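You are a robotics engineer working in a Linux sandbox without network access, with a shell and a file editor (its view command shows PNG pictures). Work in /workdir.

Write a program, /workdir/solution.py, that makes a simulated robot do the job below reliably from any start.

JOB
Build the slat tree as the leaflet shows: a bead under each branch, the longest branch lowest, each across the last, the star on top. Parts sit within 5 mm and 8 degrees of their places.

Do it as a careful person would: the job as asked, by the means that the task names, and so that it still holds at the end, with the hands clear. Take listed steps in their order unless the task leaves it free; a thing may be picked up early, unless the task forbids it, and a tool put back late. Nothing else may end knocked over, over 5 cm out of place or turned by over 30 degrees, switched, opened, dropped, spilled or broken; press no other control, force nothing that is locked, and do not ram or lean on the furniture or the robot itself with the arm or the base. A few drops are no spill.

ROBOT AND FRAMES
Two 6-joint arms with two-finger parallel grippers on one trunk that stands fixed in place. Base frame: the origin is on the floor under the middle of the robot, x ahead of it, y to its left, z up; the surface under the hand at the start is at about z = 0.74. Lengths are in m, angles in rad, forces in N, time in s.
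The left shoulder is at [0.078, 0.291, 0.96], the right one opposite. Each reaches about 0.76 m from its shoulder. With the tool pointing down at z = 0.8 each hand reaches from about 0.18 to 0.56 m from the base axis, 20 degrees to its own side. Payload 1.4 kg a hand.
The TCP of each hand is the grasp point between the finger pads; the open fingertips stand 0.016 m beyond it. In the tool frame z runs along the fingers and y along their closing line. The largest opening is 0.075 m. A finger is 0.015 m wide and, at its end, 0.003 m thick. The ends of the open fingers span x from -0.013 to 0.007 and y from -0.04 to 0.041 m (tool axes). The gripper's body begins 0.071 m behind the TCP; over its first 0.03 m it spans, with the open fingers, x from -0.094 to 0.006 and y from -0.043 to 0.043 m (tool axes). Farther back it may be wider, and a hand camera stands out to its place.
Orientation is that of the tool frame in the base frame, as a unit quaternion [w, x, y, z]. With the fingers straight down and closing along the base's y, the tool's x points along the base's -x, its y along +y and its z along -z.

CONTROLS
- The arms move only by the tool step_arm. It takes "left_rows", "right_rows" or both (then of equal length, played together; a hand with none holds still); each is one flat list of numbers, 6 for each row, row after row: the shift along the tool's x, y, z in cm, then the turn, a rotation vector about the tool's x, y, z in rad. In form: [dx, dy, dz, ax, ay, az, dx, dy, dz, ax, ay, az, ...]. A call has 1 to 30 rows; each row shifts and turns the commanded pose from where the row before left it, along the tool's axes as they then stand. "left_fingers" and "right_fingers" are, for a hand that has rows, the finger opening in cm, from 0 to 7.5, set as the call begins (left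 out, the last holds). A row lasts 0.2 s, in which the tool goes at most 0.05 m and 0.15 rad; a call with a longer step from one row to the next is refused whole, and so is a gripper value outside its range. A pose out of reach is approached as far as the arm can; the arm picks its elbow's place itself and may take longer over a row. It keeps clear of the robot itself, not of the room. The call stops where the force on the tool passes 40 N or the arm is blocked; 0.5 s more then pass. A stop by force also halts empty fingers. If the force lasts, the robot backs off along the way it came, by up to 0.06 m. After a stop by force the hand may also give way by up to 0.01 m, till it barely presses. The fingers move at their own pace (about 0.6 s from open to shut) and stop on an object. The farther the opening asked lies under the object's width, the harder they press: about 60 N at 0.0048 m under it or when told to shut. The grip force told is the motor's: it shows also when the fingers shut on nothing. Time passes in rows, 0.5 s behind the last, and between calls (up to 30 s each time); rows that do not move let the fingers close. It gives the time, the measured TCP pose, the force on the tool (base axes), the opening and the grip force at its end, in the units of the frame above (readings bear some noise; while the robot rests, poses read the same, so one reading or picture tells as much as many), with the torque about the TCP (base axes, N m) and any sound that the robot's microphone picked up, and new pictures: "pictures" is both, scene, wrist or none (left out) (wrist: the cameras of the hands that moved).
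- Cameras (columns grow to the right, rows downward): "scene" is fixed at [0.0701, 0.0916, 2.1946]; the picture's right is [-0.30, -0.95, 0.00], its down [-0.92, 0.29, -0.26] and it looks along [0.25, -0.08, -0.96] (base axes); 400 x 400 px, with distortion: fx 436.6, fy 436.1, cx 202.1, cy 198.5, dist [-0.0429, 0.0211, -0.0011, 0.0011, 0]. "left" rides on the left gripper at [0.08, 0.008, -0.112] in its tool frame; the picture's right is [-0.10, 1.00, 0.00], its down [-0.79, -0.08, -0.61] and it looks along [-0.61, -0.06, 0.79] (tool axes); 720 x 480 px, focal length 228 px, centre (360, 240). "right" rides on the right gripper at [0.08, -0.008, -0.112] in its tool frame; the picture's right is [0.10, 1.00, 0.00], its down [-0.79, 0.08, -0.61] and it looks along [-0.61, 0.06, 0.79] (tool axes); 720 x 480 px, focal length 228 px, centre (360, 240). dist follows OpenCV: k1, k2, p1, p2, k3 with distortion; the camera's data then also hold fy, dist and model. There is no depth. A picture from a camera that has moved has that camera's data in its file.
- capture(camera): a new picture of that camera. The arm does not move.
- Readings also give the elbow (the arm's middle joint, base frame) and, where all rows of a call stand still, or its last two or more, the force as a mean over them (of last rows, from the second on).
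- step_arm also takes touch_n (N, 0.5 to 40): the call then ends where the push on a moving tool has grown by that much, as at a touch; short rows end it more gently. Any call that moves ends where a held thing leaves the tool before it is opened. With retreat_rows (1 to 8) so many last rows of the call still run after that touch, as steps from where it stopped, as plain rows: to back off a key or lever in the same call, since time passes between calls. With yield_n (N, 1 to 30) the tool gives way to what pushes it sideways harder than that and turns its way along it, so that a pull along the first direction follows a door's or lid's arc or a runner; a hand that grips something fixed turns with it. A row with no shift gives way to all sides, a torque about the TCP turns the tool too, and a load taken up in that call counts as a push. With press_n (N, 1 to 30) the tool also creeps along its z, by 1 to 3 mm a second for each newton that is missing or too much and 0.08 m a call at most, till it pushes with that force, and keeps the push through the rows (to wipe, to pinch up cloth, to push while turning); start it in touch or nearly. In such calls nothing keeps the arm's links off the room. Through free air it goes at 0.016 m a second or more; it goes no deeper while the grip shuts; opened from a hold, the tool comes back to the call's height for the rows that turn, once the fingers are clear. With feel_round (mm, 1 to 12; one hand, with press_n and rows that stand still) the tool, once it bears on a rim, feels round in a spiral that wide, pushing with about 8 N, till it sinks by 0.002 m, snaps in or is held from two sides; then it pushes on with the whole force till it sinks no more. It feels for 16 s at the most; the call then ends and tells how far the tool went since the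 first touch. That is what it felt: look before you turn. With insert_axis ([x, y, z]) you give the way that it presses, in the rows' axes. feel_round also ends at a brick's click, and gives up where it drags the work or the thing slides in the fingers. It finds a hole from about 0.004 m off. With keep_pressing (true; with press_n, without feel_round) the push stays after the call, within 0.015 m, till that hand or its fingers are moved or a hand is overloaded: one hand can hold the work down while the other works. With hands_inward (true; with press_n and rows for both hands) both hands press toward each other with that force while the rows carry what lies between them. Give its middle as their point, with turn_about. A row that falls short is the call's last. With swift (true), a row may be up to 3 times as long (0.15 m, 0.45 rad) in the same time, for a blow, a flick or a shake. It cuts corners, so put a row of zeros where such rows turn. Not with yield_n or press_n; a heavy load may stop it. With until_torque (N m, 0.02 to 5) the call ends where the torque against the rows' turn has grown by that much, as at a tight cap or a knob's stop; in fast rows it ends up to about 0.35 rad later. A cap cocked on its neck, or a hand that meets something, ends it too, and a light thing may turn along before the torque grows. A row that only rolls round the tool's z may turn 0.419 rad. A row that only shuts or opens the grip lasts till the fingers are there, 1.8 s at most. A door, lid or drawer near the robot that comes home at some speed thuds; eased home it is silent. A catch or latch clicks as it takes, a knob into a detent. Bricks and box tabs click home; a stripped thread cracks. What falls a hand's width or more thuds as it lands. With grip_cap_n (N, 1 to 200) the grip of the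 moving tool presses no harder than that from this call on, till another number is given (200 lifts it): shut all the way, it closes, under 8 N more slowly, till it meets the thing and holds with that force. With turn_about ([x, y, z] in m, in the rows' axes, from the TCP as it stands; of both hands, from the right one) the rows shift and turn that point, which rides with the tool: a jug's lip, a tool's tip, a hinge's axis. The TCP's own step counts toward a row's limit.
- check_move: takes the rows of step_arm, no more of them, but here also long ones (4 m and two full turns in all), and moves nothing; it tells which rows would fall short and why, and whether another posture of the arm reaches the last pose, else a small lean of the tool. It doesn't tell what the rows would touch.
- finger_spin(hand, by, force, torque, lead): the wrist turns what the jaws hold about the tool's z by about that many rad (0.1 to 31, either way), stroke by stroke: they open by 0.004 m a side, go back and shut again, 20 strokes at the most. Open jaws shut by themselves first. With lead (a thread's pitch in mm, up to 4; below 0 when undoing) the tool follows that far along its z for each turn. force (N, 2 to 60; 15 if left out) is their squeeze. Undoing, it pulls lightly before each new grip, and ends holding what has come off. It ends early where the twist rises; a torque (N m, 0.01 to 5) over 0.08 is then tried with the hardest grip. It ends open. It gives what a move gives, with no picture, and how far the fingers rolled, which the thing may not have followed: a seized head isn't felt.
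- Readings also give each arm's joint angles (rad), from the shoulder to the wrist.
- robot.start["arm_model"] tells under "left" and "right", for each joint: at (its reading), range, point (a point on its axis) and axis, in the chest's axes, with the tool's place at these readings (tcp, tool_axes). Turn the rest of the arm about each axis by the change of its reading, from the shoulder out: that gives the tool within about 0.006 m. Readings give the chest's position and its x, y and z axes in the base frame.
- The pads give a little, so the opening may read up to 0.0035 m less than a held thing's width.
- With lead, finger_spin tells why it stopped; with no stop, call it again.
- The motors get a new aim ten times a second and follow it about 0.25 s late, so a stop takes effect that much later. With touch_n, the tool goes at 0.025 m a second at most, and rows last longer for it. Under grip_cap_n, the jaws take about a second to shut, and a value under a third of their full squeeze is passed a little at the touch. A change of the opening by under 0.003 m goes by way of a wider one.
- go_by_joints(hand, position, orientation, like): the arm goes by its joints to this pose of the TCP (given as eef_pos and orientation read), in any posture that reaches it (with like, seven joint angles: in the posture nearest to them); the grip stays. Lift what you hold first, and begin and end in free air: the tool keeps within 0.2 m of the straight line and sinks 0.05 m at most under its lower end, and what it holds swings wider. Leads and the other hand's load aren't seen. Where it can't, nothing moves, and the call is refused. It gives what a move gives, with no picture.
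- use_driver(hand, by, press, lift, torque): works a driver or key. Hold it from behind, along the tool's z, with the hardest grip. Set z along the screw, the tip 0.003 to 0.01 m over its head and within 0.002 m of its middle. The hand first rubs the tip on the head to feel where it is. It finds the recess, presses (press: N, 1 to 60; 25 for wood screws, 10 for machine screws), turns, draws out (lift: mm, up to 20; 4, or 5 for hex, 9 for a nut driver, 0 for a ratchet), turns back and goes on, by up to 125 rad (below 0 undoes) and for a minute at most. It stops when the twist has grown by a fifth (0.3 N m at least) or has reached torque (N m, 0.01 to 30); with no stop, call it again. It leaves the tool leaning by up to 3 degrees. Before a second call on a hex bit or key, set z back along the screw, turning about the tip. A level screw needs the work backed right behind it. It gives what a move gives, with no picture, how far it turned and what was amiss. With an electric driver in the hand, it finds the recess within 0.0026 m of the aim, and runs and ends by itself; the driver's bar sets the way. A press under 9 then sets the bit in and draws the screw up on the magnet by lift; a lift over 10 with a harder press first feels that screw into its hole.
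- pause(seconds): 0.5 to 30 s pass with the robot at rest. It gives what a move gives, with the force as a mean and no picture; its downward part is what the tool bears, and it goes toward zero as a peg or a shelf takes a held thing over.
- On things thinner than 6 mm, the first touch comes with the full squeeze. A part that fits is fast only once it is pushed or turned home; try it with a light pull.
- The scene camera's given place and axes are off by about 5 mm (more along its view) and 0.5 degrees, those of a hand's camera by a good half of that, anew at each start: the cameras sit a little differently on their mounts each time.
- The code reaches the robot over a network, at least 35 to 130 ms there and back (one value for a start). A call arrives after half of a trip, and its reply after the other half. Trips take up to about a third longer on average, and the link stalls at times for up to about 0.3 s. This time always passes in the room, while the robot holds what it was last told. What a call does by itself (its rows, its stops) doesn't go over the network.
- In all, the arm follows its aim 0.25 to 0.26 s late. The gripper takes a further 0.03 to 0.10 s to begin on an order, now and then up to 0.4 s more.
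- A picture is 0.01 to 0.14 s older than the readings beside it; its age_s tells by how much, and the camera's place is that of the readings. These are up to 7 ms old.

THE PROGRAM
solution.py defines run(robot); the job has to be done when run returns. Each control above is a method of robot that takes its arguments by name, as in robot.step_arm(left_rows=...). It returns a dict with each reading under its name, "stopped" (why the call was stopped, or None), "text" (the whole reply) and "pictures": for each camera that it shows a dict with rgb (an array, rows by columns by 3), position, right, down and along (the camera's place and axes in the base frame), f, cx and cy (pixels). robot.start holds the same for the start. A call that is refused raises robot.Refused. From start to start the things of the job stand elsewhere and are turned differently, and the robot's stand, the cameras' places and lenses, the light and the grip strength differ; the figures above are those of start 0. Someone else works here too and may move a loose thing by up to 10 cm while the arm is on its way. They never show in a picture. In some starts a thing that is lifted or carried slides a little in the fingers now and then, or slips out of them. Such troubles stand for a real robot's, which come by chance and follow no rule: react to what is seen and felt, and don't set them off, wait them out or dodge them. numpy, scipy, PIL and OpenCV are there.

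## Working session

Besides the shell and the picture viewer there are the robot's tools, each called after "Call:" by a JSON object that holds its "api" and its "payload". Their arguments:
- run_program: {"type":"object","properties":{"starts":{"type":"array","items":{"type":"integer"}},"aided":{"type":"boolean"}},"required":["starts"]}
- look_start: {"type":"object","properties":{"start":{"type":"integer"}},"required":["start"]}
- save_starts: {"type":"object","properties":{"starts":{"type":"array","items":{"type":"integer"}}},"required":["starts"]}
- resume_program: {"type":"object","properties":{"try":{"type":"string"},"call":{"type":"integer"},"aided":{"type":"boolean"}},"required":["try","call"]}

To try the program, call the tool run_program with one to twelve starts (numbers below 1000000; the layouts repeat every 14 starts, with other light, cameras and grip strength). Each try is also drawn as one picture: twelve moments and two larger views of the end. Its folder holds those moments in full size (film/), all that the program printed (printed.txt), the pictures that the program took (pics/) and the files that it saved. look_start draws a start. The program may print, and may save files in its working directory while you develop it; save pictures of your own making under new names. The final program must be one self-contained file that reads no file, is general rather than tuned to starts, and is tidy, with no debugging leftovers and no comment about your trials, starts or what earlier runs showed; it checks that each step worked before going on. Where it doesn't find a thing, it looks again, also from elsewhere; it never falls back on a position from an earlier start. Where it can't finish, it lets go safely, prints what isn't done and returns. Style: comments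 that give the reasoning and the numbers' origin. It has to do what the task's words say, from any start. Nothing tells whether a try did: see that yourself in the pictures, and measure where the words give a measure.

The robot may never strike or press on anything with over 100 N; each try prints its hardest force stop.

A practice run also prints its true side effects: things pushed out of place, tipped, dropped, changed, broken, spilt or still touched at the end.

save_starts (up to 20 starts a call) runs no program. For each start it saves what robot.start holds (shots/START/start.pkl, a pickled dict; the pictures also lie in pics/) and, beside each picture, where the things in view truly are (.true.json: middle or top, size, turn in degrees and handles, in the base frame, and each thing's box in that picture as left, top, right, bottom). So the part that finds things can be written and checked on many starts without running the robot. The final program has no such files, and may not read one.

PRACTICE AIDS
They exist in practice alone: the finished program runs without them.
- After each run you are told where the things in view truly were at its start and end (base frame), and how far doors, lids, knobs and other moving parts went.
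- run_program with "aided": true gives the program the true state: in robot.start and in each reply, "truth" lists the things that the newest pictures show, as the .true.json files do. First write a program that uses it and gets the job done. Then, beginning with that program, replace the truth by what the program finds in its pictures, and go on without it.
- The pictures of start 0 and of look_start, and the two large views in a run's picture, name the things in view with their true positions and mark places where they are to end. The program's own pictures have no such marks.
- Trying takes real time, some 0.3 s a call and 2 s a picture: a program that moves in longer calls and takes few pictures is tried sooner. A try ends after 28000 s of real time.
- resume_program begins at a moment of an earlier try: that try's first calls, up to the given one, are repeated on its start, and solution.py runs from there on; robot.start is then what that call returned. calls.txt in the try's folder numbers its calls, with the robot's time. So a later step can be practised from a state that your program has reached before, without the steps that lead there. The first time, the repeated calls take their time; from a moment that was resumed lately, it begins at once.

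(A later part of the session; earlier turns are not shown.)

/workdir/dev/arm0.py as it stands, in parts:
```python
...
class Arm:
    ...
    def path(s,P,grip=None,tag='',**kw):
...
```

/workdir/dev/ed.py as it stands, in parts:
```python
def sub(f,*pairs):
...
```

```bash
cd /workdir; cat src/g_plan.py; cat dev/fake.py dev/dbg.py dev/rec.py dev/ed.py dev/par.sh build.sh; cat dev/lib.py
```

```text
# ---------------------------------------------------------------- planning

PAD = np.array([-0.002, 0, 0.008])  # the middle of the pads' last 15 mm, in tool axes
FLOOR_GAP = 0.002  # under the fingertips at a grip
LIFT = 0.016  # straight up from the table: clears a tray's rim
ARRIVAL, HOVER = 0.02, 0.007  # between a part and the tip or hole, when it arrives and when it is lined up
RELEASE, RETREAT = 0.012, 0.045  # how far the fingers open, and then draw back, at the tree
MAX_DROP = 0.072  # a part may slide down the trunk's last bit: from under a hand's width it lands softly
LEANS = np.array([-40, -28, -15, 0, 15, 28, 36, 42, 47, 52, 58, 64]) * DEG


def pinches(shape, T):
    """Where two fingers can hold a part: middle, closing line (its own axes) and width."""
    x, y, z = np.eye(3)
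    if shape is BEAD:
        level = math.atan2(T[2, 0], -T[2, 1])
        turns = np.arange(0, 180, 15) * DEG if abs(T[2, 2]) > 0.97 else [level]
        return [(0 * z, rot_z(turn) @ x, BEAD_WIDTH) for turn in turns]
    if shape is STAR:  # on its faces, or on its two side points
        return [(0.004 * z, y, STAR_WIDTH), (0.011 * z, x, 0.055)]
    if shape is TRUNK:
        return [(along * z, line, TRUNK_WIDTH) for along in np.linspace(-0.04, 0.04, 5) for line in (x, y)]
    # Held 28 mm from its hole, a branch keeps the trunk clear of the gripper's body.
    end = shape.length / 2 - BRANCH_POINT - 0.006
    return [(side * along * x, y, BRANCH_WIDTH) for along in {min(end, 0.028), min(end, 0.05), end} for side in (-1, 1)]


def symmetries(shape):
    """The turns that leave a part looking the same."""
    flips = [np.eye(3)] if shape is STAR else [np.eye(3), rot_x(math.pi)]
    return [pose(rot_z(turn) @ flip) for flip in flips for turn in np.arange(0, 6.28, shape.period or 15 * DEG)]


def raised(T, by):
    return shifted(T, by * UP)


def backed(tool, by):
    return shifted(tool, -by * tool[:3, 2])


def lean_of(tool):
    return math.atan2(-tool[2, 0], -tool[2, 2])


def strain(arm, *tools):
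    """A cost that grows as these poses near the arm's limits; infinite beyond them."""
    cost = 0
    for tool in tools:
        room = arm.motors_for(tool)[1]
        if room < 0.025:
            return math.inf
        cost = max(cost, 0.08 / room)
    return cost


class Grip:
    """A way for an arm to hold a part; local is the part's pose in tool axes."""

    def __init__(self, arm, shape, local, width, cost=0.0):
        self.arm, self.shape, self.local, self.width, self.cost = arm, shape, local, width, cost

    def tool(self, T):
        return T @ inv(self.local)

    def rise(self, T):
        """How much higher the fingers have to be to clear what the part lies on; infinite if the camera is too low."""
        hand = hand_pieces(self.tool(T), self.width + 0.01)
        rise = max(0, apply(T, self.shape.corners)[:, 2].min() + FLOOR_GAP - lowest(hand[:6]))
        return rise if lowest(hand[6:]) + rise > TABLE_Z + TRAY_FLOOR + 0.004 else math.inf

    def squeeze(self, opening):
        """A cost for fingers that pass the part closely."""
        return 40 * max(0, self.width + 0.02 - opening)

    def approach(self, T):
        """The tool's poses on its way to the part, the grip last."""
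        tool = raised(self.tool(T), min(self.rise(T), 0.004))
        return [backed(raised(tool, LIFT), 0.04 if self.shape is STAR else 0.025), raised(tool, LIFT), tool]

    def opening(self, T, room):
        """The widest opening with which the hand gets at the part past its neighbours, or None."""
        way = self.approach(T)
        if strain(self.arm, *way) < math.inf and room.clear(self.arm.pieces(self.arm.motors_for(way[-1])[0])[:3], 0.015):
            for spare in (0.022, 0.014, 0.009):
                opening = min(self.width + spare, OPEN)
                hands = [hand_pieces(tool, opening) for tool in way[::-1]]
                if not all(room.clear(hand[6:], 0.006) for hand in hands):
                    break
                if all(room.clear(hand[:6], margin) for hand, margin in zip(hands, (0.0015, 0.002, 0.006))):
                    return opening
        return None


def grips(arms, shape, T):
    """All grips on a part at this pose that are in reach and keep the hand off the floor."""
    found = []
    for (middle, line, width), sign in product(pinches(shape, T), (-1, 1)):
        across = sign * T[:3, :3] @ line
        if abs(across[2]) > 0.5:
            continue
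        level = rot_z(math.atan2(-across[0], across[1])) @ rot_x(math.asin(across[2]))
        for lean in LEANS:
            R = level @ hand_axes(0, lean)
            tool = pose(R, apply(T, middle) - R @ PAD)
            costs = {arm: strain(arm, tool) for arm in arms}
            rise = Grip(None, shape, inv(tool) @ T, width).rise(T) if min(costs.values()) < math.inf else math.inf
            if rise < 0.008:  # half of the pads' length
                found += [Grip(arm, shape, inv(raised(tool, rise)) @ T, width, cost + 10 * norm(middle) + 10 * width)
                          for arm, cost in costs.items() if cost < math.inf]
    return found


class Seat:
    """A part's place in the tree: its poses there, and how far it slides along the trunk to get there."""

    def __init__(self, base, shape, height, slide, turns):
        self.base, self.shape, self.slide = base, shape, slide
        self.locals = [pose(rot_z(turn), height * UP) @ S for turn in turns for S in symmetries(shape)]
        self.known = {}

    def pose(self, local, above=0.0):
        return self.base.T @ raised(local, above)

    def recall(self, method, grip, local, *more):
        """Many grips end in the same hand pose; each of these is worked out only once."""
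        key = method, grip.arm, *grip.tool(local).round(3).flat
            self.known[key] = method(grip, local, *more)

    def strain(self, grip, local):
        """The cost of reaching the seat with this grip; infinite where it can't."""
        high, low = (grip.tool(self.pose(local, above)) for above in (self.slide + ARRIVAL, 0))
        between_fingers = self.shape.kind == "branch" and grip.local[2, 3] < PAD[2]
        if between_fingers or low[2, 2] > 0.3 or lean_of(low) < 0:
            return math.inf
        return strain(grip.arm, high, low, backed(low, RETREAT))

    def drop(self, grip, local, room):
        """How far above the seat the hand has to let go; infinite where that is too far."""
        reached = math.inf
        for above in np.linspace(self.slide + HOVER, 0, 2 + int(self.slide / 0.008)):
            tool = grip.tool(self.pose(local, above))
            links = grip.arm.pieces(grip.arm.motors_for(tool)[0])[:3]
            hand, away = (hand_pieces(T, grip.width + RELEASE) for T in (tool, backed(tool, RETREAT)))
            if not (room.clear(hand[:6], 0.0005) and room.clear(hand[6:] + away + links, 0.004)
                    and lowest(hand) > TABLE_Z + 0.01):
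                break
            reached = above
        allowed = 0 if self.shape in (TRUNK, STAR) else min(max(self.slide - 0.025, 0), MAX_DROP)
        return reached if reached <= allowed else math.inf


Plan = namedtuple("Plan", "cost part grip goal")


def cheapest(plans):
    return min(filter(None, plans), key=lambda plan: plan.cost, default=None)


def first(plans):
    return next(filter(None, plans), None)


def plan_mount(rig, part, T, seat, held=None):
    """The best way to take the part from pose T into the tree, or None; the goal is its pose on the seat's base."""
    room = rig.room(None, part, alone=True)
    options = []
    for grip, local in product([held] if held else grips(rig.arms, part.shape, T), seat.locals):
        cost = seat.recall(seat.strain, grip, local)
        if cost < (2.0 if held else 1.0):  # leaves some degrees for lining up
            options.append((grip.cost + cost + abs(lean_of(grip.tool(seat.pose(local))) - 45 * DEG), grip, local))
    openings, best = {held: OPEN}, Plan(math.inf, part, None, None)
    for cost, grip, local in sorted(options, key=lambda option: option[0]):
        if cost > best.cost - 0.2:
            break
        if openings.get(grip, True):
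            cost += 3 * seat.recall(seat.drop, grip, local, room)
            if cost < best.cost and grip not in openings:
                openings[grip] = grip.opening(T, room)
            if openings.get(grip):
                best = cheapest([best, Plan(cost + grip.squeeze(openings[grip]), part, grip, local)])
    return best if best.grip else None


def open_grips(arms, shape, T, room):
    """The grips that get past the neighbours, each with its cost, about the cheapest first."""
    for grip in sorted(grips(arms, shape, T), key=lambda grip: grip.cost):
        opening = grip.opening(T, room)
        if opening:
            yield grip, grip.cost + grip.squeeze(opening)


def free_poses(rig, part):
    """Random poses in which the part can be put down well clear of the other things, each with either side up."""
    scene, shape, random = rig.scene, part.shape, np.random.default_rng(0)
    stand = scene.all(STAND)[0]
    rooms = rig.room(None, part, alone=True), rig.room(None, part, stand, alone=True)
    flips = [S for S in symmetries(shape) if S[0, 0] > 0.999]
    for n in range(1500):
        # On the stand's rim a bead lies high enough for a flat grip, which takes it all down the trunk.
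        high = shape is BEAD and n % 2
        xy = stand.xy + 0.044 * rot_z(random.uniform(0, 6.28))[:2, 0] if high else random.uniform((0.25, -0.5), (0.62, 0.5))
        T = lying(shape, n % 2 if shape is STAR else 0, random.uniform(0, 6.28), xy, scene.floor(xy, shape))
        if scene.on_table(xy) and rooms[high].clear(shape.pieces(T), 0.015):
            yield [T @ S for S in flips]


def plan_shift(rig, part, T, seat, held=None):
    """The best way to put the part down at a goal from which either hand can mount it (if there is a seat), or None."""
    def put_downs():
        for goals in free_poses(rig, part) if takes else ():
            options = [Plan(cost + strain(grip.arm, grip.tool(goal)) + norm(goal[:2, 3] - T[:2, 3]), part, grip, goal)
                       for (grip, cost), goal in product(takes, goals) if grip.tool(goal)[2, 2] < 0]
            for plan in sorted(options, key=lambda plan: plan.cost)[:3]:
                opening = plan.grip.rise(plan.goal) < 0.004 and plan.grip.opening(plan.goal, room)
                if opening:
                    yield plan._replace(cost=plan.cost + plan.grip.squeeze(opening))
                    break

    room = rig.room(None, part, alone=True)
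    takes = [(held, 0)] if held else list(islice(open_grips(rig.arms, part.shape, T, room), 24))
    if not seat:
        return first(put_downs())
    pairs = ((plan, plan_mount(rig, part, plan.goal, seat)) for plan in islice(put_downs(), 80))
    return cheapest(islice((plan._replace(cost=plan.cost + onward.cost) for plan, onward in pairs if onward), 6))


def tips(arms, shape, T, point, sink):
    """Poses, as grips, that set a corner of the shut fingertips at a point, or into a hole there; the best first."""
    found = []
    for yaw, lean, roll in product(np.arange(0, 360, 15) * DEG, np.arange(25, 61, 7) * DEG, np.arange(0, 360, 20) * DEG):
        R = hand_axes(yaw, lean) @ rot_z(roll)
        corner, *sides = FINGER_LINE[[3, 1, 4] if R[2, 0] < 0 else [4, 3, 5]] * [1, 0, 1] @ R.T
        slope = min((side - corner)[2] / norm(side - corner) for side in sides)
        if slope > 0.33:
            # In a hole the corner sinks by about 7 mm times this sine; 2.5 mm more press with some 4 N.
            tool = pose(R, point - corner - sink * (0.007 * slope + 0.0025) * UP)
            found += [Grip(arm, shape, inv(tool) @ T, 0, strain(arm, tool, raised(tool, ARRIVAL)) - 3 * slope) for arm in arms]
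    return sorted((tip for tip in found if tip.cost < math.inf), key=lambda tip: tip.cost)


def tip_passes(tip, T, goal, room):
    """Whether the shut hand can come down at T, go straight to the goal and rise."""
    for P in [T, goal, raised(T, ARRIVAL), raised(goal, ARRIVAL)] + between(T, goal, 0.01):
        tool = tip.tool(P)
        hand = hand_pieces(tool, SHUT)
        if not (strain(tip.arm, tool) < math.inf and lowest(hand[6:]) > TABLE_Z + 0.012 and room.clear(hand[:6], 0.002)
                and room.clear(hand[6:] + tip.arm.pieces(tip.arm.motors_for(tool)[0])[:3], 0.006)):
            return False
    return True


def drag_way(rig, shape, T, room, longest):
    """The poses on the shortest free way over the table to a place where the part is easy to grip."""
    gap = min(0.005, room.clearance(shape.pieces(T), stop=-1) - 0.002)
    queue, tried = [(0, [(0, 0)])], set()
    while queue and queue[0][0] < longest:
        length, cells = heapq.heappop(queue)
        if cells[-1] not in tried:
            tried.add(cells[-1])
            way = [shifted(T, rot_z(yaw_of(T)) @ [*cell, 0] * 0.015) for cell in cells]
            if length and not (rig.scene.on_table(way[-1][:2, 3], 0) and room.clear(shape.pieces(way[-1]), gap)):
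                continue
            if length > 0.02 and any(cost < 1.2 for _, cost in islice(open_grips(rig.arms, shape, way[-1], room), 3)):
                return way
            for step in product((-1, 0, 1), repeat=2):
                heapq.heappush(queue, (length + 0.015 * norm(step), cells + [tuple(np.add(cells[-1], step))]))
    return []


def plan_drag(rig, part):
    """For a part that no hand can grip: the first straight pull, by its hole, toward a better place, or None."""
    shape, T, room = part.shape, part.T, rig.room(None, part, alone=True)
    way = drag_way(rig, shape, T, room, 0.5)[:9] if shape.rims and abs(T[2, 2]) > 0.9 else []
    if way:
        gap = min(room.clearance(shape.pieces(P), 0.005, -1) for P in way) - 0.002
        hooks = [tip for tip in tips(rig.arms, shape, T, T[:3, 3] + shape.height / 2 * UP, True) if tip_passes(tip, T, T, room)]
        for goal in way[:0:-1]:
            if all(room.clear(shape.pieces(P), gap) for P in between(T, goal, 0.01)):
                for hook in hooks:
                    if tip_passes(hook, T, goal, room):
                        return Plan(hook.cost, part, hook, goal)
    return None


def plan_turn(rig, part):
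    """For a long part that can't be dragged either: a push at one end that swings it to a better place, or None."""
    shape, T, room = part.shape, part.T, rig.room(None, part, alone=True)
    half = T[:3, 2] * TRUNK_LENGTH / 2 if shape is TRUNK else T[:3, 0] * shape.length / 2
    gap, itself = min(0.005, room.clearance(shape.pieces(T), stop=-1) - 0.002), Room([part])
    for angle, end in product(np.array([35, -35, 25, -25, 15, -15]) * DEG, (half, -half) if half.any() else ()):
        # Pushed three quarters of the way out, a slat turns about a point halfway out on its other side.
        spot, pivot = T[:3, 3] + 0.75 * end, T[:3, 3] - 0.5 * end
        swings = [pose(rot_z(share * angle), pivot) @ pose(p=-pivot) for share in np.linspace(0.2, 1, 5)]
        if all(room.clear(shape.pieces(S @ T), gap) for S in swings) and drag_way(rig, shape, swings[-1] @ T, room, 0.08):
            ahead = np.sign(angle) * np.cross(UP, end) / norm(end)
            for behind in (0.014, 0.02, 0.026):  # a leaning finger meets the top edge some 10 mm before its tip would
                goal = shifted(T, apply(swings[-1], spot) - spot + (behind - 0.01) * ahead)
                for tip in tips(rig.arms, shape, T, spot - (shape.width / 2 + behind) * ahead - 0.002 * UP, False):
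                    if itself.clear(hand_pieces(tip.tool(T), SHUT), 0.002) and tip_passes(tip, T, goal, room):
                        return Plan(tip.cost, part, tip, goal)
    return None


"""Planning dry run: perfect robot, no pictures."""
from lib import *
class Fake:
    class Refused(Exception):pass
    def __init__(s,st):
        s.start=st;s.arms={n:Arm(n,st) for n in('left','right')};s.w={n:.075 for n in s.arms};s.n=0;s.rows=0;s.hold=None
    def reply(s):
        r={'stopped':None}
        for n,a in s.arms.items():
            x,y,z,w=Rotation.from_matrix(a.aim[:3,:3]).as_quat();T=a.frames(a.solve(a.aim)[0]-FRICTION_LAG*s.rig.arms[n=='right'].heading)[-1];x,y,z,w=Rotation.from_matrix(T[:3,:3]).as_quat()
            r.update({n+'_orientation':[w,x,y,z],n+'_eef_pos':T[:3,3],n+'_gripper_width':s.w[n],n+'_contact_force':[0,0,0]})
        return r
    def step_arm(s,**k):
        s.n+=1
        for n,a in s.arms.items():
            R=np.reshape(k.get(n+'_rows',[]),(-1,6));assert len(R)<=30;s.rows+=len(R)
            for row in R:
                assert norm(row[:3])<=5 and norm(row[3:])<=.15,row;a.aim=a.aim@pose(rot(row[3:]),row[:3]/100)
            if n+'_fingers' in k:s.w[n]=k[n+'_fingers']/100 or s.hold
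        return s.reply()
    def go_by_joints(s,**k):s.arms[k['hand']].aim=s.rig.arms[k['hand']=='right'].aim;return s.reply()
    def capture(s,**k):s.n+=1;return s.reply()
class Dry(Builder):
    def survey(s):
        c=pickle.load(open(f'/workdir/dev/cal{s.layout}.pkl','rb'))
        for a,x in zip(s.arms,c['x']):a.x=x;a.update()
        S=s.scene;S.parts=[Part(KIT[k],T) for k,T in c['parts']];S.trays=c['trays'];S.fixtures+=[Part(TRAY,T) for T in S.trays]+[Part(BOARD,T) for T in c['boards']]+[Part(CHEST,c['chest'])];S.area=c['area']
    def look(s,*arms):
        V=[Estimate().expect(arm.tool) for arm in arms];s.robot.n+=1
        for arm,v in zip(arms,V):
            v.arm=arm
            if arm.held:arm.held.parent=v
        return V
    def take(s,plan):
        s.robot.hold=plan.grip.width;return super().take(plan)
    def push(s,plan):
        p=plan.part;T=p.T;s.robot.hold=0.;super().push(plan);s.scene.parts.append(p)
        tip=apply(plan.grip.tool(T),PAD)
        if norm(tip[:2]-T[:2,3])<.02:p.expect(plan.goal)
        else:
            h=T[:3,0]*p.shape.length/2;h*=np.sign(h@(tip-T[:3,3]));pv=T[:3,3]-.5*h;p.expect(pose(rot_z(.55*np.sign(np.cross(h,(plan.goal-T)[:3,3])[2])),pv)@pose(p=-pv)@T)
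        s.inspect(s.nearest_arms(p.xy)[0],circle(0.02, TABLE_Z + 0.02, 6) + [*p.xy, 0], 0.28, 55 * DEG, *s.scene.parts) or print('NOVIEW')
match=lambda *a:[]
agreement=lambda *a:(1,100)
lib.borne_out=lambda *a:True
SHOW=lambda *a:0
def LOG(*a):
    if a[0] in('put','push','MISHAP','NO WATCH'):print(*a[:2],end='; ',flush=True)
import lib;lib.match,lib.agreement,lib.SHOW,lib.LOG=match,agreement,SHOW,LOG
if __name__=='__main__':
  for s in map(int,sys.argv[1:]):
    R=Fake(load(sdir(s))[0][2]);B=Dry(R);R.rig=B;B.layout=s;t=time.time();print(s,end=': ')
    lib.MAX_MISHAPS=3;B.search=lambda *a:0;B.build();B.finish();print('TREE',len(B.tree),end=' ')
    print('calls',R.n,'rows',R.rows,f'{time.time()-t:.0f}s')

# ---- dev only: logging
MAX_MISHAPS=6
import time as _t
np.set_printoptions(precision=2,suppress=True,linewidth=190)
_LF=open('log.txt','w');_N=[0];_T0=_t.process_time()
def LOG(*a):
    a=[round(float(x),4) if isinstance(x,(float,np.floating)) else x for x in a]
    print(f'[{len(REC.log)-1} {_t.process_time()-_T0:.0f}s]',*a,file=_LF,flush=True)
_KN={'tree bead':'bead','tree branch':'branch','log slice stand':'stand','square tree trunk':'trunk','tree top star':'star'}
def SHOW(tag,views,parts,marks):
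    out=[]
    for p in parts:
        a,n=agreement(marks,p);s=f'{p.shape.kind} {a:.2f}/{n}'
        c=[q for q in REC.last.get('truth',[]) if _KN.get(q['name'])==p.shape.kind]
        if c:
            q=min(c,key=lambda q:norm(q['centre']-p.T[:3,3]));s+=f" d{((p.T[:3,3]-q['centre'])*1e3).round(1)} tilt {math.acos(min(1,abs(p.T[2,2])))/DEG:.1f}/{q['tilt']} yaw {yaw_of(p.T)/DEG:.1f}/{q['yaw']:.0f} z{q['centre'][2]}"
        out.append(s)
    LOG(tag,' | '.join(out));ims=[]
    for v in views[:2]:
        m=v.maps;g=m[...,0];im=np.dstack([g*np.exp(-m[...,2]),g,g*np.exp(m[...,1])]).clip(0,255).astype(np.uint8)
        if not parts:ims.append(im[::-1,::-1]);continue
        o=np.int32(np.clip(v.project(parts[-1].T[:3,3])-[130,170],0,[460,220]));im=cv2.resize(im[o[1]:o[1]+260,o[0]:o[0]+260],None,fx=2,fy=2,interpolation=cv2.INTER_CUBIC)
        for p in parts:
            for so,T in p.pieces():
                P=apply(T,so.corners)
                if v.ahead(P)[:,2].min()>.01: cv2.polylines(im,[np.int32(((hull_of(v.project(P))-o+.5)*2-.5)*8)],True,(255,0,255),1,cv2.LINE_AA,3)
        for k in marks:
            if k.view is v:
                for u in k.pixels: cv2.circle(im,tuple(int(x) for x in (u-o+.5)*2),0,(255,255,0),-1)
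        ims.append(im[::-1,::-1])
    cv2.imwrite(f'show_{len(REC.log)-1:04d}_{tag}.jpg',np.hstack(ims),[1,85])

# ---- dev only: record replies
import pickle as _pk, time as _tm
class _Rec:
    def __init__(s,robot):
        s.r=robot;s.start=robot.start;s.Refused=robot.Refused;s.log=[('start',{},s.slim(robot.start))];s.last=robot.start
    def slim(s,r):
        r=dict(r);r['pictures']={k:{a:b for a,b in p.items() if a!='rgb'} for k,p in (r.get('pictures') or {}).items()};return r
    def __getattr__(s,n):
        def f(**k):
            try: r=getattr(s.r,n)(**k)
            except s.Refused as e:
                s.log.append((n,k,str(e)));raise
            s.log.append((n,k,s.slim(r)));s.last=r;return r
        return f
_run=run
def run(robot):
    global REC
    REC=_Rec(robot)
    try:_run(REC)
    finally:_pk.dump(REC.log,open('log.pkl','wb'))
def sub(f,*pairs):
    import glob
    f=f if '/' in f else glob.glob(f'/workdir/src/{f}_*.py')[0];s=open(f).read()
    for a,b in zip(pairs[::2],pairs[1::2]):
        if isinstance(a,tuple):
            i=s.index(a[0]);j=s.index(a[1],i) if a[1] else len(s);s=s[:i]+b+s[j:]
        else:
            assert a in s,a
            s=s.replace(a,b)
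    open(f,'w').write(s)
cd /workdir/dev; (python3 $1 0 1 2 3 4 5 6 > o1.txt 2>&1 & python3 $1 7 8 9 10 11 12 13 > o2.txt 2>&1; wait); cat o1.txt o2.txt | grep -v '^ *[~^]*$' | cut -c1-420
#!/bin/bash
# build.sh [dev files...]: src + dev extras -> solution.py
cd /workdir; cat src/*.py "$@" > solution.py; python3 -m py_compile solution.py
import os;os.environ['OMP_NUM_THREADS']='1'
import glob,pickle,json,sys,time
LOG=print
for f in sorted(glob.glob('/workdir/src/*.py')): exec(compile(open(f).read(),f,'exec'))
cv2.setNumThreads(1)
np.set_printoptions(precision=3,suppress=True,linewidth=190)
def load(d):
    L=pickle.load(open(d+'/log.pkl','rb'));files={c:iter(sorted(glob.glob(f'{d}/pics/*_{c}.png'),key=lambda f:int(f.split('/')[-1].split('_')[0]))) for c in('left','right','scene')}
    for n,k,r in L:
        if isinstance(r,dict):
            for c,p in r['pictures'].items(): p['file']=next(files[c],None)
    return L
def pic(p): return dict(p,rgb=cv2.imread(p['file'])[...,::-1].copy())
def sdir(s): return glob.glob(f'/workdir/runs/00[56]_start{s}')[0]
def truth(L):
    out={}
    for n,k,r in L:
        for t in r.get('truth',[]): out[(t['name'],tuple(t['centre']))]=t
    return list(out.values())
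def survey_views(s):
    L=load(sdir(s));st=L[0][2];arms=[Arm(n,st) for n in('left','right')]
    yield arms,truth(L)
    for n,k,r in L:
        for a in arms:
            for row in np.reshape(k.get(a.name+'_rows',[]),(-1,6)): a.aim=a.aim@pose(rot(row[3:]),row[:3]/100)
            a.now=Posture(a,r)
            if k:a.now.lag=a.solve(a.aim)[0]-a.now.q
        for a,o in zip(arms,arms[::-1]): yield View(a,pic(r['pictures'][a.name]),o)
def draw(view,parts,marks=(),sc=2,rgb=None):
    m=view.maps;g=m[...,0];im=np.dstack([g*np.exp(-m[...,2]),g,g*np.exp(m[...,1])]).clip(0,255).astype(np.uint8)
    im=cv2.resize(im,None,fx=sc,fy=sc,interpolation=cv2.INTER_CUBIC)
    for p in parts:
        for so,T in (p.pieces() if hasattr(p,'pieces') else [p]):
            P=apply(T,so.corners)
            if view.ahead(P)[:,2].min()>.01: cv2.polylines(im,[np.int32(((hull_of(view.project(P))+.5)*sc-.5)*8)],True,(255,0,255),1,cv2.LINE_AA,3)
    for k in marks:
        if k.view is view:
            for u in k.pixels: cv2.circle(im,tuple(np.int32((u+.5)*sc)),1,(255,255,0),-1)
    return im[::-1,::-1].copy()
def calibrated(s):
    G=survey_views(s);arms,tr=next(G);c=pickle.load(open(f'/workdir/dev/cal{s}.pkl','rb'))
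    for a,x in zip(arms,c['x']):a.x=x;a.update()
    V=list(G)
    for v,x in zip(V,c['vx']):v.x=x;v.update()
    S=Scene();S.parts=[Part(KIT[k],T) for k,T in c['parts']];S.trays=c['trays'];S.boards=c['boards']
    return arms,V,S,tr
```

```bash
cd /workdir; python3 - <<'E'
import sys;sys.path.insert(0,'dev')
from ed import sub
sub('dev/fake.py',"lib.borne_out=lambda *a:True\n","","import lib;lib.match","import lib;lib.borne_out=lambda *a:True;lib.match")
E
./build.sh dev/dbg.py dev/rec.py; cd dev; time bash par.sh fake.py
```

```text
0: put bead; put 70 mm branch; TREE 17 calls 369 rows 2619 41s
1: put bead; push 158 mm branch; put 158 mm branch; put 114 mm branch; put 92 mm branch; put 70 mm branch; put star; TREE 17 calls 451 rows 3456 53s
2: put bead; push 136 mm branch; push 136 mm branch; push 136 mm branch; push 136 mm branch; put 136 mm branch; put bead; put 70 mm branch; NO WATCH; Trying again: no bead is to be seen
MISHAP no bead is to be seen; Trying again: no bead is to be seen
MISHAP no bead is to be seen; Trying again: no bead is to be seen
MISHAP no bead is to be seen; TREE 14 calls 389 rows 2997 58s
3: put bead; push 48 mm branch; TREE 17 calls 374 rows 2797 40s
4: put bead; push 180 mm branch; put 158 mm branch; put 114 mm branch; TREE 17 calls 401 rows 2905 47s
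5: put bead; push 158 mm branch; push 114 mm branch; TREE 17 calls 365 rows 2454 33s
6: put bead; push 158 mm branch; put 136 mm branch; put 48 mm branch; TREE 17 calls 394 rows 2817 36s
7: put bead; push 48 mm branch; TREE 17 calls 372 rows 2722 44s
8: put bead; push 180 mm branch; push 158 mm branch; put 158 mm branch; put 114 mm branch; push 92 mm branch; put 92 mm branch; put 70 mm branch; TREE 17 calls 445 rows 3081 59s
9: put bead; put 114 mm branch; put bead; put star; TREE 17 calls 393 rows 2731 33s
10: put trunk; put bead; put 48 mm branch; TREE 17 calls 378 rows 2566 36s
11: put bead; put 180 mm branch; put 114 mm branch; put 92 mm branch; put 70 mm branch; NO WATCH; put bead; put 48 mm branch; TREE 17 calls 447 rows 3319 51s
12: put bead; push 158 mm branch; put 158 mm branch; put 114 mm branch; put 70 mm branch; TREE 17 calls 409 rows 2865 34s
13: put bead; put 114 mm branch; put 70 mm branch; push 48 mm branch; TREE 17 calls 388 rows 2720 49s
real	5m8.980s
user	9m39.398s
sys	0m0.233s
```

Call:
{"api": "run_program", "payload": {"starts": [15,16,19,21,24,25], "aided": true}}

```text
start 15: the program ran to its end; ended at 86 s after 38 calls; force stops 0; side effects: none; picture: runs/011_start15/film.png
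truly, at the start (base frame, m): log slice stand middle [0.4, 0.018, 0.758], turned -128.0 degrees; square tree trunk middle [0.463, -0.141, 0.749], turned -90.0 degrees; tree bead middle [0.274, -0.287, 0.748], turned -49.0 degrees; tree branch middle [0.433, 0.183, 0.746], turned -179.0 degrees; tree bead middle [0.329, -0.307, 0.752], turned -122.0 degrees; tree branch middle [0.708, 0.383, 0.746], turned -63.0 degrees; tree bead middle [0.545, -0.319, 0.752], turned -92.0 degrees; tree branch middle [0.333, 0.335, 0.75], turned -90.0 degrees; tree bead middle [0.264, -0.034, 0.748], turned -53.0 degrees; tree branch middle [0.542, 0.351, 0.75], turned -80.0 degrees; tree bead middle [0.559, -0.194, 0.752], turned -110.0 degrees; tree branch middle [0.598, 0.17, 0.746], turned 71.0 degrees; tree bead middle [0.383, -0.187, 0.752], turned 39.0 degrees; tree branch middle [0.456, 0.31, 0.75], turned 123.0 degrees; tree bead middle [0.408, -0.267, 0.752], turned 58.0 degrees; tree branch middle [0.558, 0.057, 0.746], turned -56.0 degrees
truly, at the end (base frame, m): log slice stand middle [0.4, 0.018, 0.758], turned -128.0 degrees; square tree trunk middle [0.463, -0.141, 0.749], turned -90.0 degrees; tree bead middle [0.274, -0.287, 0.748], turned -49.0 degrees; tree branch middle [0.433, 0.183, 0.746], turned -179.0 degrees; tree bead middle [0.329, -0.307, 0.752], turned -122.0 degrees; tree branch middle [0.708, 0.383, 0.746], turned -63.0 degrees; tree bead middle [0.545, -0.319, 0.752], turned -92.0 degrees; tree branch middle [0.333, 0.335, 0.75], turned -90.0 degrees; tree bead middle [0.264, -0.034, 0.748], turned -53.0 degrees; tree branch middle [0.542, 0.351, 0.75], turned -80.0 degrees; tree bead middle [0.559, -0.194, 0.752], turned -110.0 degrees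; tree branch middle [0.598, 0.17, 0.746], turned 71.0 degrees; tree bead middle [0.383, -0.187, 0.752], turned 39.0 degrees; tree branch middle [0.456, 0.31, 0.75], turned 123.0 degrees; tree bead middle [0.408, -0.267, 0.752], turned 58.0 degrees; tree branch middle [0.558, 0.057, 0.746], turned -56.0 degrees
Trying again: an arm fell short of its way
Trying again: an arm fell short of its way
Trying again: an arm fell short of its way
Trying again: an arm fell short of its way
Trying again: an arm fell short of its way
Trying again: an arm fell short of its way
Not mounted: trunk, bead, 180 mm branch, bead, 158 mm branch, bead, 136 mm branch, bead, 114 mm branch, bead, 92 mm branch, bead, 70 mm branch, bead, 48 mm branch, star

start 16: the program ran to its end; ended at 614 s after 276 calls; force stops 0; side effects: none; picture: runs/011_start16/film.png
truly, at the start (base frame, m): log slice stand middle [0.432, -0.081, 0.758], turned -90.0 degrees; square tree trunk middle [0.345, -0.3, 0.749], turned -90.0 degrees; tree bead middle [0.241, -0.133, 0.748], turned -87.0 degrees; tree branch middle [0.274, 0.243, 0.75], turned 105.0 degrees; tree bead middle [0.339, -0.486, 0.752], turned 179.0 degrees; tree branch middle [0.457, 0.275, 0.75], turned -90.0 degrees; tree bead middle [0.191, -0.148, 0.748], turned 115.0 degrees; tree branch middle [0.176, 0.201, 0.746], turned -91.0 degrees; tree bead middle [0.304, -0.621, 0.748], turned 56.0 degrees; tree branch middle [0.401, 0.295, 0.75], turned -90.0 degrees; tree bead middle [0.158, -0.482, 0.748], turned 158.0 degrees; tree branch middle [0.428, 0.15, 0.75], turned 5.0 degrees; tree bead middle [0.227, -0.218, 0.748], turned 61.0 degrees; tree branch middle [0.223, 0.414, 0.746], turned -145.0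 degrees; tree bead middle [0.299, -0.367, 0.752], turned -1.0 degrees; tree branch middle [0.262, 0.019, 0.746], turned -134.0 degrees
truly, at the end (base frame, m): log slice stand middle [0.432, -0.081, 0.758], turned -90.0 degrees; square tree trunk middle [0.434, -0.081, 0.867], turned -90.0 degrees; tree bead middle [0.433, -0.081, 0.784], turned -123.0 degrees; tree branch middle [0.433, -0.081, 0.798], turned 0.0 degrees; tree bead middle [0.339, -0.486, 0.752], turned 179.0 degrees; tree branch middle [0.433, -0.081, 0.826], turned -90.0 degrees; tree bead middle [0.191, -0.148, 0.748], turned 115.0 degrees; tree bead middle [0.434, -0.081, 0.84], turned 67.0 degrees; tree branch middle [0.401, 0.295, 0.75], turned -90.0 degrees; tree bead middle [0.158, -0.482, 0.748], turned 158.0 degrees; tree branch middle [0.428, 0.15, 0.75], turned 5.0 degrees; tree bead middle [0.433, -0.081, 0.812], turned 112.0 degrees; tree branch middle [0.223, 0.414, 0.746], turned -145.0 degrees; tree bead middle [0.299, -0.367, 0.752], turned -1.0 degrees; tree branch middle [0.262, 0.019, 0.746], turned -134.0 degrees; tree top star middle [0.608, -0.356, 0.771], turned 38.0 degrees
Trying again: the 158 mm branch did not go on
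Trying again: an arm fell short of its way
Trying again: an arm fell short of its way
Trying again: an arm fell short of its way
Trying again: an arm fell short of its way
Trying again: an arm fell short of its way
Not mounted: 136 mm branch, bead, 114 mm branch, bead, 92 mm branch, bead, 70 mm branch, bead, 48 mm branch, star

start 19: the program ran to its end; ended at 476 s after 229 calls; force stops 3, the hardest at 45 N; side effects: none; picture: runs/011_start19/film.png
truly, at the start (base frame, m): log slice stand middle [0.41, 0.001, 0.758], turned -7.0 degrees; square tree trunk middle [0.494, -0.148, 0.749], turned -90.0 degrees; tree bead middle [0.685, 0.133, 0.748], turned -42.0 degrees; tree branch middle [0.488, 0.354, 0.75], turned -93.0 degrees; tree bead middle [0.686, -0.335, 0.748], turned 131.0 degrees; tree branch middle [0.748, 0.389, 0.746], turned -67.0 degrees; tree bead middle [0.418, -0.319, 0.752], turned 104.0 degrees; tree branch middle [0.395, 0.366, 0.75], turned -146.0 degrees; tree bead middle [0.69, -0.009, 0.748], turned -66.0 degrees; tree branch middle [0.608, 0.361, 0.75], turned -78.0 degrees; tree bead middle [0.627, -0.24, 0.752], turned 131.0 degrees; tree branch middle [0.619, 0.07, 0.746], turned -173.0 degrees; tree bead middle [0.559, -0.29, 0.752], turned -29.0 degrees; tree branch middle [0.424, 0.56, 0.746], turned 126.0 degrees; tree bead middle [0.606, 0.004, 0.748], turned 51.0 degrees; tree branch middle [0.338, 0.155, 0.746], turned 66.0 degrees
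truly, at the end (base frame, m): log slice stand middle [0.409, 0.0, 0.758], turned -7.0 degrees; square tree trunk middle [0.409, 0.0, 0.867], turned -97.0 degrees; tree bead middle [0.681, 0.132, 0.748], turned -47.0 degrees; tree branch middle [0.409, 0.0, 0.798], turned 173.0 degrees; tree bead middle [0.686, -0.335, 0.748], turned 131.0 degrees; tree branch middle [0.681, 0.199, 0.746], turned -68.0 degrees; tree bead middle [0.418, -0.319, 0.752], turned 104.0 degrees; tree branch middle [0.402, 0.356, 0.75], turned -147.0 degrees; tree bead middle [0.69, -0.009, 0.748], turned -66.0 degrees; tree branch middle [0.615, 0.348, 0.75], turned -79.0 degrees; tree bead middle [0.627, -0.24, 0.752], turned 131.0 degrees; tree branch middle [0.619, 0.07, 0.746], turned -173.0 degrees; tree bead middle [0.409, 0.0, 0.812], turned 38.0 degrees; tree bead middle [0.409, 0.0, 0.784], turned 166.0 degrees; tree branch middle [0.338, 0.155, 0.746], turned 66.0 degrees; tree top star middle [0.496, -0.425, 0.771], turned 115.0 degrees
Trying again: an arm fell short of its way
Trying again: stopped in row 7 (left hand): the force on the tool passed its limit at 45 N (the readings are from after the stop); the commanded pose is now the measured one
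Trying again: stopped in row 3 (left hand): the force on the tool passed its limit at 40 N (the readings are from after the stop); the commanded pose is now the measured one
Trying again: stopped in row 7 (left hand): the force on the tool passed its limit at 40 N (the readings are from after the stop); the commanded pose is now the measured one
Trying again: no hand gets at the 158 mm branch
Trying again: the 158 mm branch is no longer where it was
Not mounted: 158 mm branch, bead, 136 mm branch, bead, 114 mm branch, bead, 92 mm branch, bead, 70 mm branch, bead, 48 mm branch, star

start 21: the program ran to its end; ended at 1086 s after 524 calls; force stops 0; side effects: none; picture: runs/011_start21/film.png
truly, at the start (base frame, m): log slice stand middle [0.355, 0.065, 0.758], turned 12.0 degrees; square tree trunk middle [0.445, -0.25, 0.749], turned -90.0 degrees; tree bead middle [0.691, -0.275, 0.748], turned -174.0 degrees; tree branch middle [0.397, 0.246, 0.75], turned 47.0 degrees; tree bead middle [0.301, -0.546, 0.748], turned 84.0 degrees; tree branch middle [0.555, 0.259, 0.75], turned 84.0 degrees; tree bead middle [0.405, -0.132, 0.748], turned 177.0 degrees; tree branch middle [0.536, 0.075, 0.746], turned -110.0 degrees; tree bead middle [0.597, -0.09, 0.748], turned 176.0 degrees; tree branch middle [0.497, 0.364, 0.75], turned -92.0 degrees; tree bead middle [0.269, -0.425, 0.748], turned 156.0 degrees; tree branch middle [0.493, 0.232, 0.75], turned -92.0 degrees; tree bead middle [0.266, -0.335, 0.748], turned 35.0 degrees; tree branch middle [0.369, 0.372, 0.75], turned -25.0 degrees; tree bead middle [0.322, -0.115, 0.748], turned 166.0 degrees; tree branch middle [0.75, 0.253, 0.746], turned 26.0 degrees
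truly, at the end (base frame, m): log slice stand middle [0.355, 0.067, 0.758], turned 12.0 degrees; tree bead middle [0.354, 0.067, 0.895], turned -112.0 degrees; tree branch middle [0.355, 0.067, 0.798], turned 12.0 degrees; tree branch middle [0.354, 0.067, 0.826], turned -78.0 degrees; tree bead middle [0.354, 0.067, 0.839], turned 168.0 degrees; tree branch middle [0.354, 0.067, 0.853], turned -168.0 degrees; tree bead middle [0.355, 0.067, 0.812], turned -169.0 degrees; tree branch middle [0.354, 0.067, 0.881], turned 102.0 degrees; tree bead middle [0.354, 0.067, 0.923], turned 179.0 degrees; tree branch middle [0.354, 0.067, 0.909], turned 12.0 degrees; tree bead middle [0.354, 0.067, 0.951], turned 168.0 degrees; tree branch middle [0.354, 0.067, 0.937], turned -78.0 degrees; tree bead middle [0.355, 0.067, 0.784], turned 79.0 degrees; tree branch middle [0.354, 0.067, 0.965], turned 12.0 degrees; tree top star middle [0.354, 0.068, 1.002], turned 11.0 degrees; tree bead tray middle [0.445, -0.345, 0.747], turned -90.0 degrees
Trying again: the bead is no longer where it was
The tree is built.

start 24: the program ran to its end; ended at 1011 s after 503 calls; force stops 0; side effects: none; picture: runs/011_start24/film.png
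truly, at the start (base frame, m): log slice stand middle [0.44, 0.027, 0.758], turned -2.0 degrees; square tree trunk middle [0.545, -0.2, 0.749], turned -90.0 degrees; tree bead middle [0.457, -0.083, 0.748], turned 96.0 degrees; tree branch middle [0.56, 0.4, 0.75], turned -89.0 degrees; tree bead middle [0.515, -0.089, 0.748], turned -15.0 degrees; tree branch middle [0.368, 0.356, 0.746], turned -86.0 degrees; tree bead middle [0.492, -0.291, 0.752], turned 19.0 degrees; tree branch middle [0.462, 0.385, 0.75], turned 51.0 degrees; tree bead middle [0.601, -0.327, 0.752], turned 179.0 degrees; tree branch middle [0.647, 0.465, 0.75], turned 171.0 degrees; tree bead middle [0.365, -0.271, 0.748], turned -164.0 degrees; tree branch middle [0.655, 0.127, 0.746], turned -61.0 degrees; tree bead middle [0.502, -0.398, 0.752], turned 167.0 degrees; tree branch middle [0.572, 0.167, 0.746], turned -2.0 degrees; tree bead middle [0.629, -0.278, 0.752], turned 101.0 degrees; tree branch middle [0.455, 0.144, 0.746], turned -177.0 degrees
truly, at the end (base frame, m): log slice stand middle [0.44, 0.027, 0.758], turned -2.0 degrees; tree bead middle [0.44, 0.027, 0.784], turned 130.0 degrees; tree branch middle [0.44, 0.027, 0.798], turned 178.0 degrees; tree bead middle [0.44, 0.027, 0.867], turned -7.0 degrees; tree branch middle [0.44, 0.027, 0.826], turned 88.0 degrees; tree bead middle [0.44, 0.026, 0.895], turned 38.0 degrees; tree branch middle [0.44, 0.027, 0.853], turned -2.0 degrees; tree bead middle [0.44, 0.027, 0.839], turned -138.0 degrees; tree branch middle [0.44, 0.027, 0.881], turned 88.0 degrees; tree bead middle [0.44, 0.027, 0.951], turned -108.0 degrees; tree branch middle [0.44, 0.027, 0.909], turned -2.0 degrees; tree bead middle [0.44, 0.027, 0.923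], turned -87.0 degrees; tree branch middle [0.44, 0.027, 0.937], turned -92.0 degrees; tree bead middle [0.44, 0.027, 0.812], turned 180.0 degrees; tree branch middle [0.44, 0.027, 0.965], turned 177.0 degrees; tree top star middle [0.44, 0.027, 1.002], turned -1.0 degrees
Trying again: the 114 mm branch did not go on
Trying again: the 70 mm branch did not go on
Trying again: the 70 mm branch did not go on
The tree is built.

start 25: the program ran to its end; ended at 376 s after 213 calls; force stops 0; side effects: none; picture: runs/011_start25/film.png
truly, at the start (base frame, m): log slice stand middle [0.386, -0.182, 0.758], turned 63.0 degrees; square tree trunk middle [0.395, -0.35, 0.749], turned -90.0 degrees; tree bead middle [0.264, -0.44, 0.752], turned 178.0 degrees; tree branch middle [0.296, -0.031, 0.746], turned -16.0 degrees; tree bead middle [0.324, -0.623, 0.748], turned -32.0 degrees; tree branch middle [0.507, 0.225, 0.75], turned -90.0 degrees; tree bead middle [0.554, -0.267, 0.748], turned 92.0 degrees; tree branch middle [0.283, 0.135, 0.75], turned -90.0 degrees; tree bead middle [0.245, -0.181, 0.748], turned -63.0 degrees; tree branch middle [0.617, 0.208, 0.746], turned -41.0 degrees; tree bead middle [0.218, -0.472, 0.748], turned 120.0 degrees; tree branch middle [0.532, -0.106, 0.746], turned 7.0 degrees; tree bead middle [0.253, -0.253, 0.748], turned 135.0 degrees; tree branch middle [0.335, 0.25, 0.75], turned 18.0 degrees; tree bead middle [0.512, -0.54, 0.752], turned -163.0 degrees; tree branch middle [0.212, 0.255, 0.746], turned 104.0 degrees
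truly, at the end (base frame, m): log slice stand middle [0.387, -0.181, 0.758], turned 63.0 degrees; square tree trunk middle [0.387, -0.181, 0.866], turned -27.0 degrees; tree bead middle [0.264, -0.44, 0.752], turned 178.0 degrees; tree branch middle [0.296, -0.031, 0.746], turned -16.0 degrees; tree bead middle [0.324, -0.623, 0.748], turned -32.0 degrees; tree branch middle [0.507, 0.225, 0.75], turned -90.0 degrees; tree bead middle [0.554, -0.267, 0.748], turned 92.0 degrees; tree branch middle [0.283, 0.135, 0.75], turned -90.0 degrees; tree bead middle [0.377, -0.139, 0.784], turned -1.0 degrees; tree branch middle [0.617, 0.208, 0.746], turned -41.0 degrees; tree branch middle [0.532, -0.106, 0.746], turned 7.0 degrees; tree bead middle [0.253, -0.253, 0.748], turned 135.0 degrees; tree branch middle [0.335, 0.25, 0.75], turned 18.0 degrees; tree bead middle [0.512, -0.54, 0.752], turned -163.0 degrees; tree branch middle [0.212, 0.255, 0.746], turned 104.0 degrees; tree top star middle [0.586, -0.345, 0.771], turned 71.0 degrees
Trying again: the bead did not go on
Trying again: the bead did not go on
Trying again: the bead did not go on
Trying again: the bead did not go on
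Trying again: the bead did not go on
Trying again: the bead did not go on
Not mounted: bead, 180 mm branch, bead, 158 mm branch, bead, 136 mm branch, bead, 114 mm branch, bead, 92 mm branch, bead, 70 mm branch, bead, 48 mm branch, star
```

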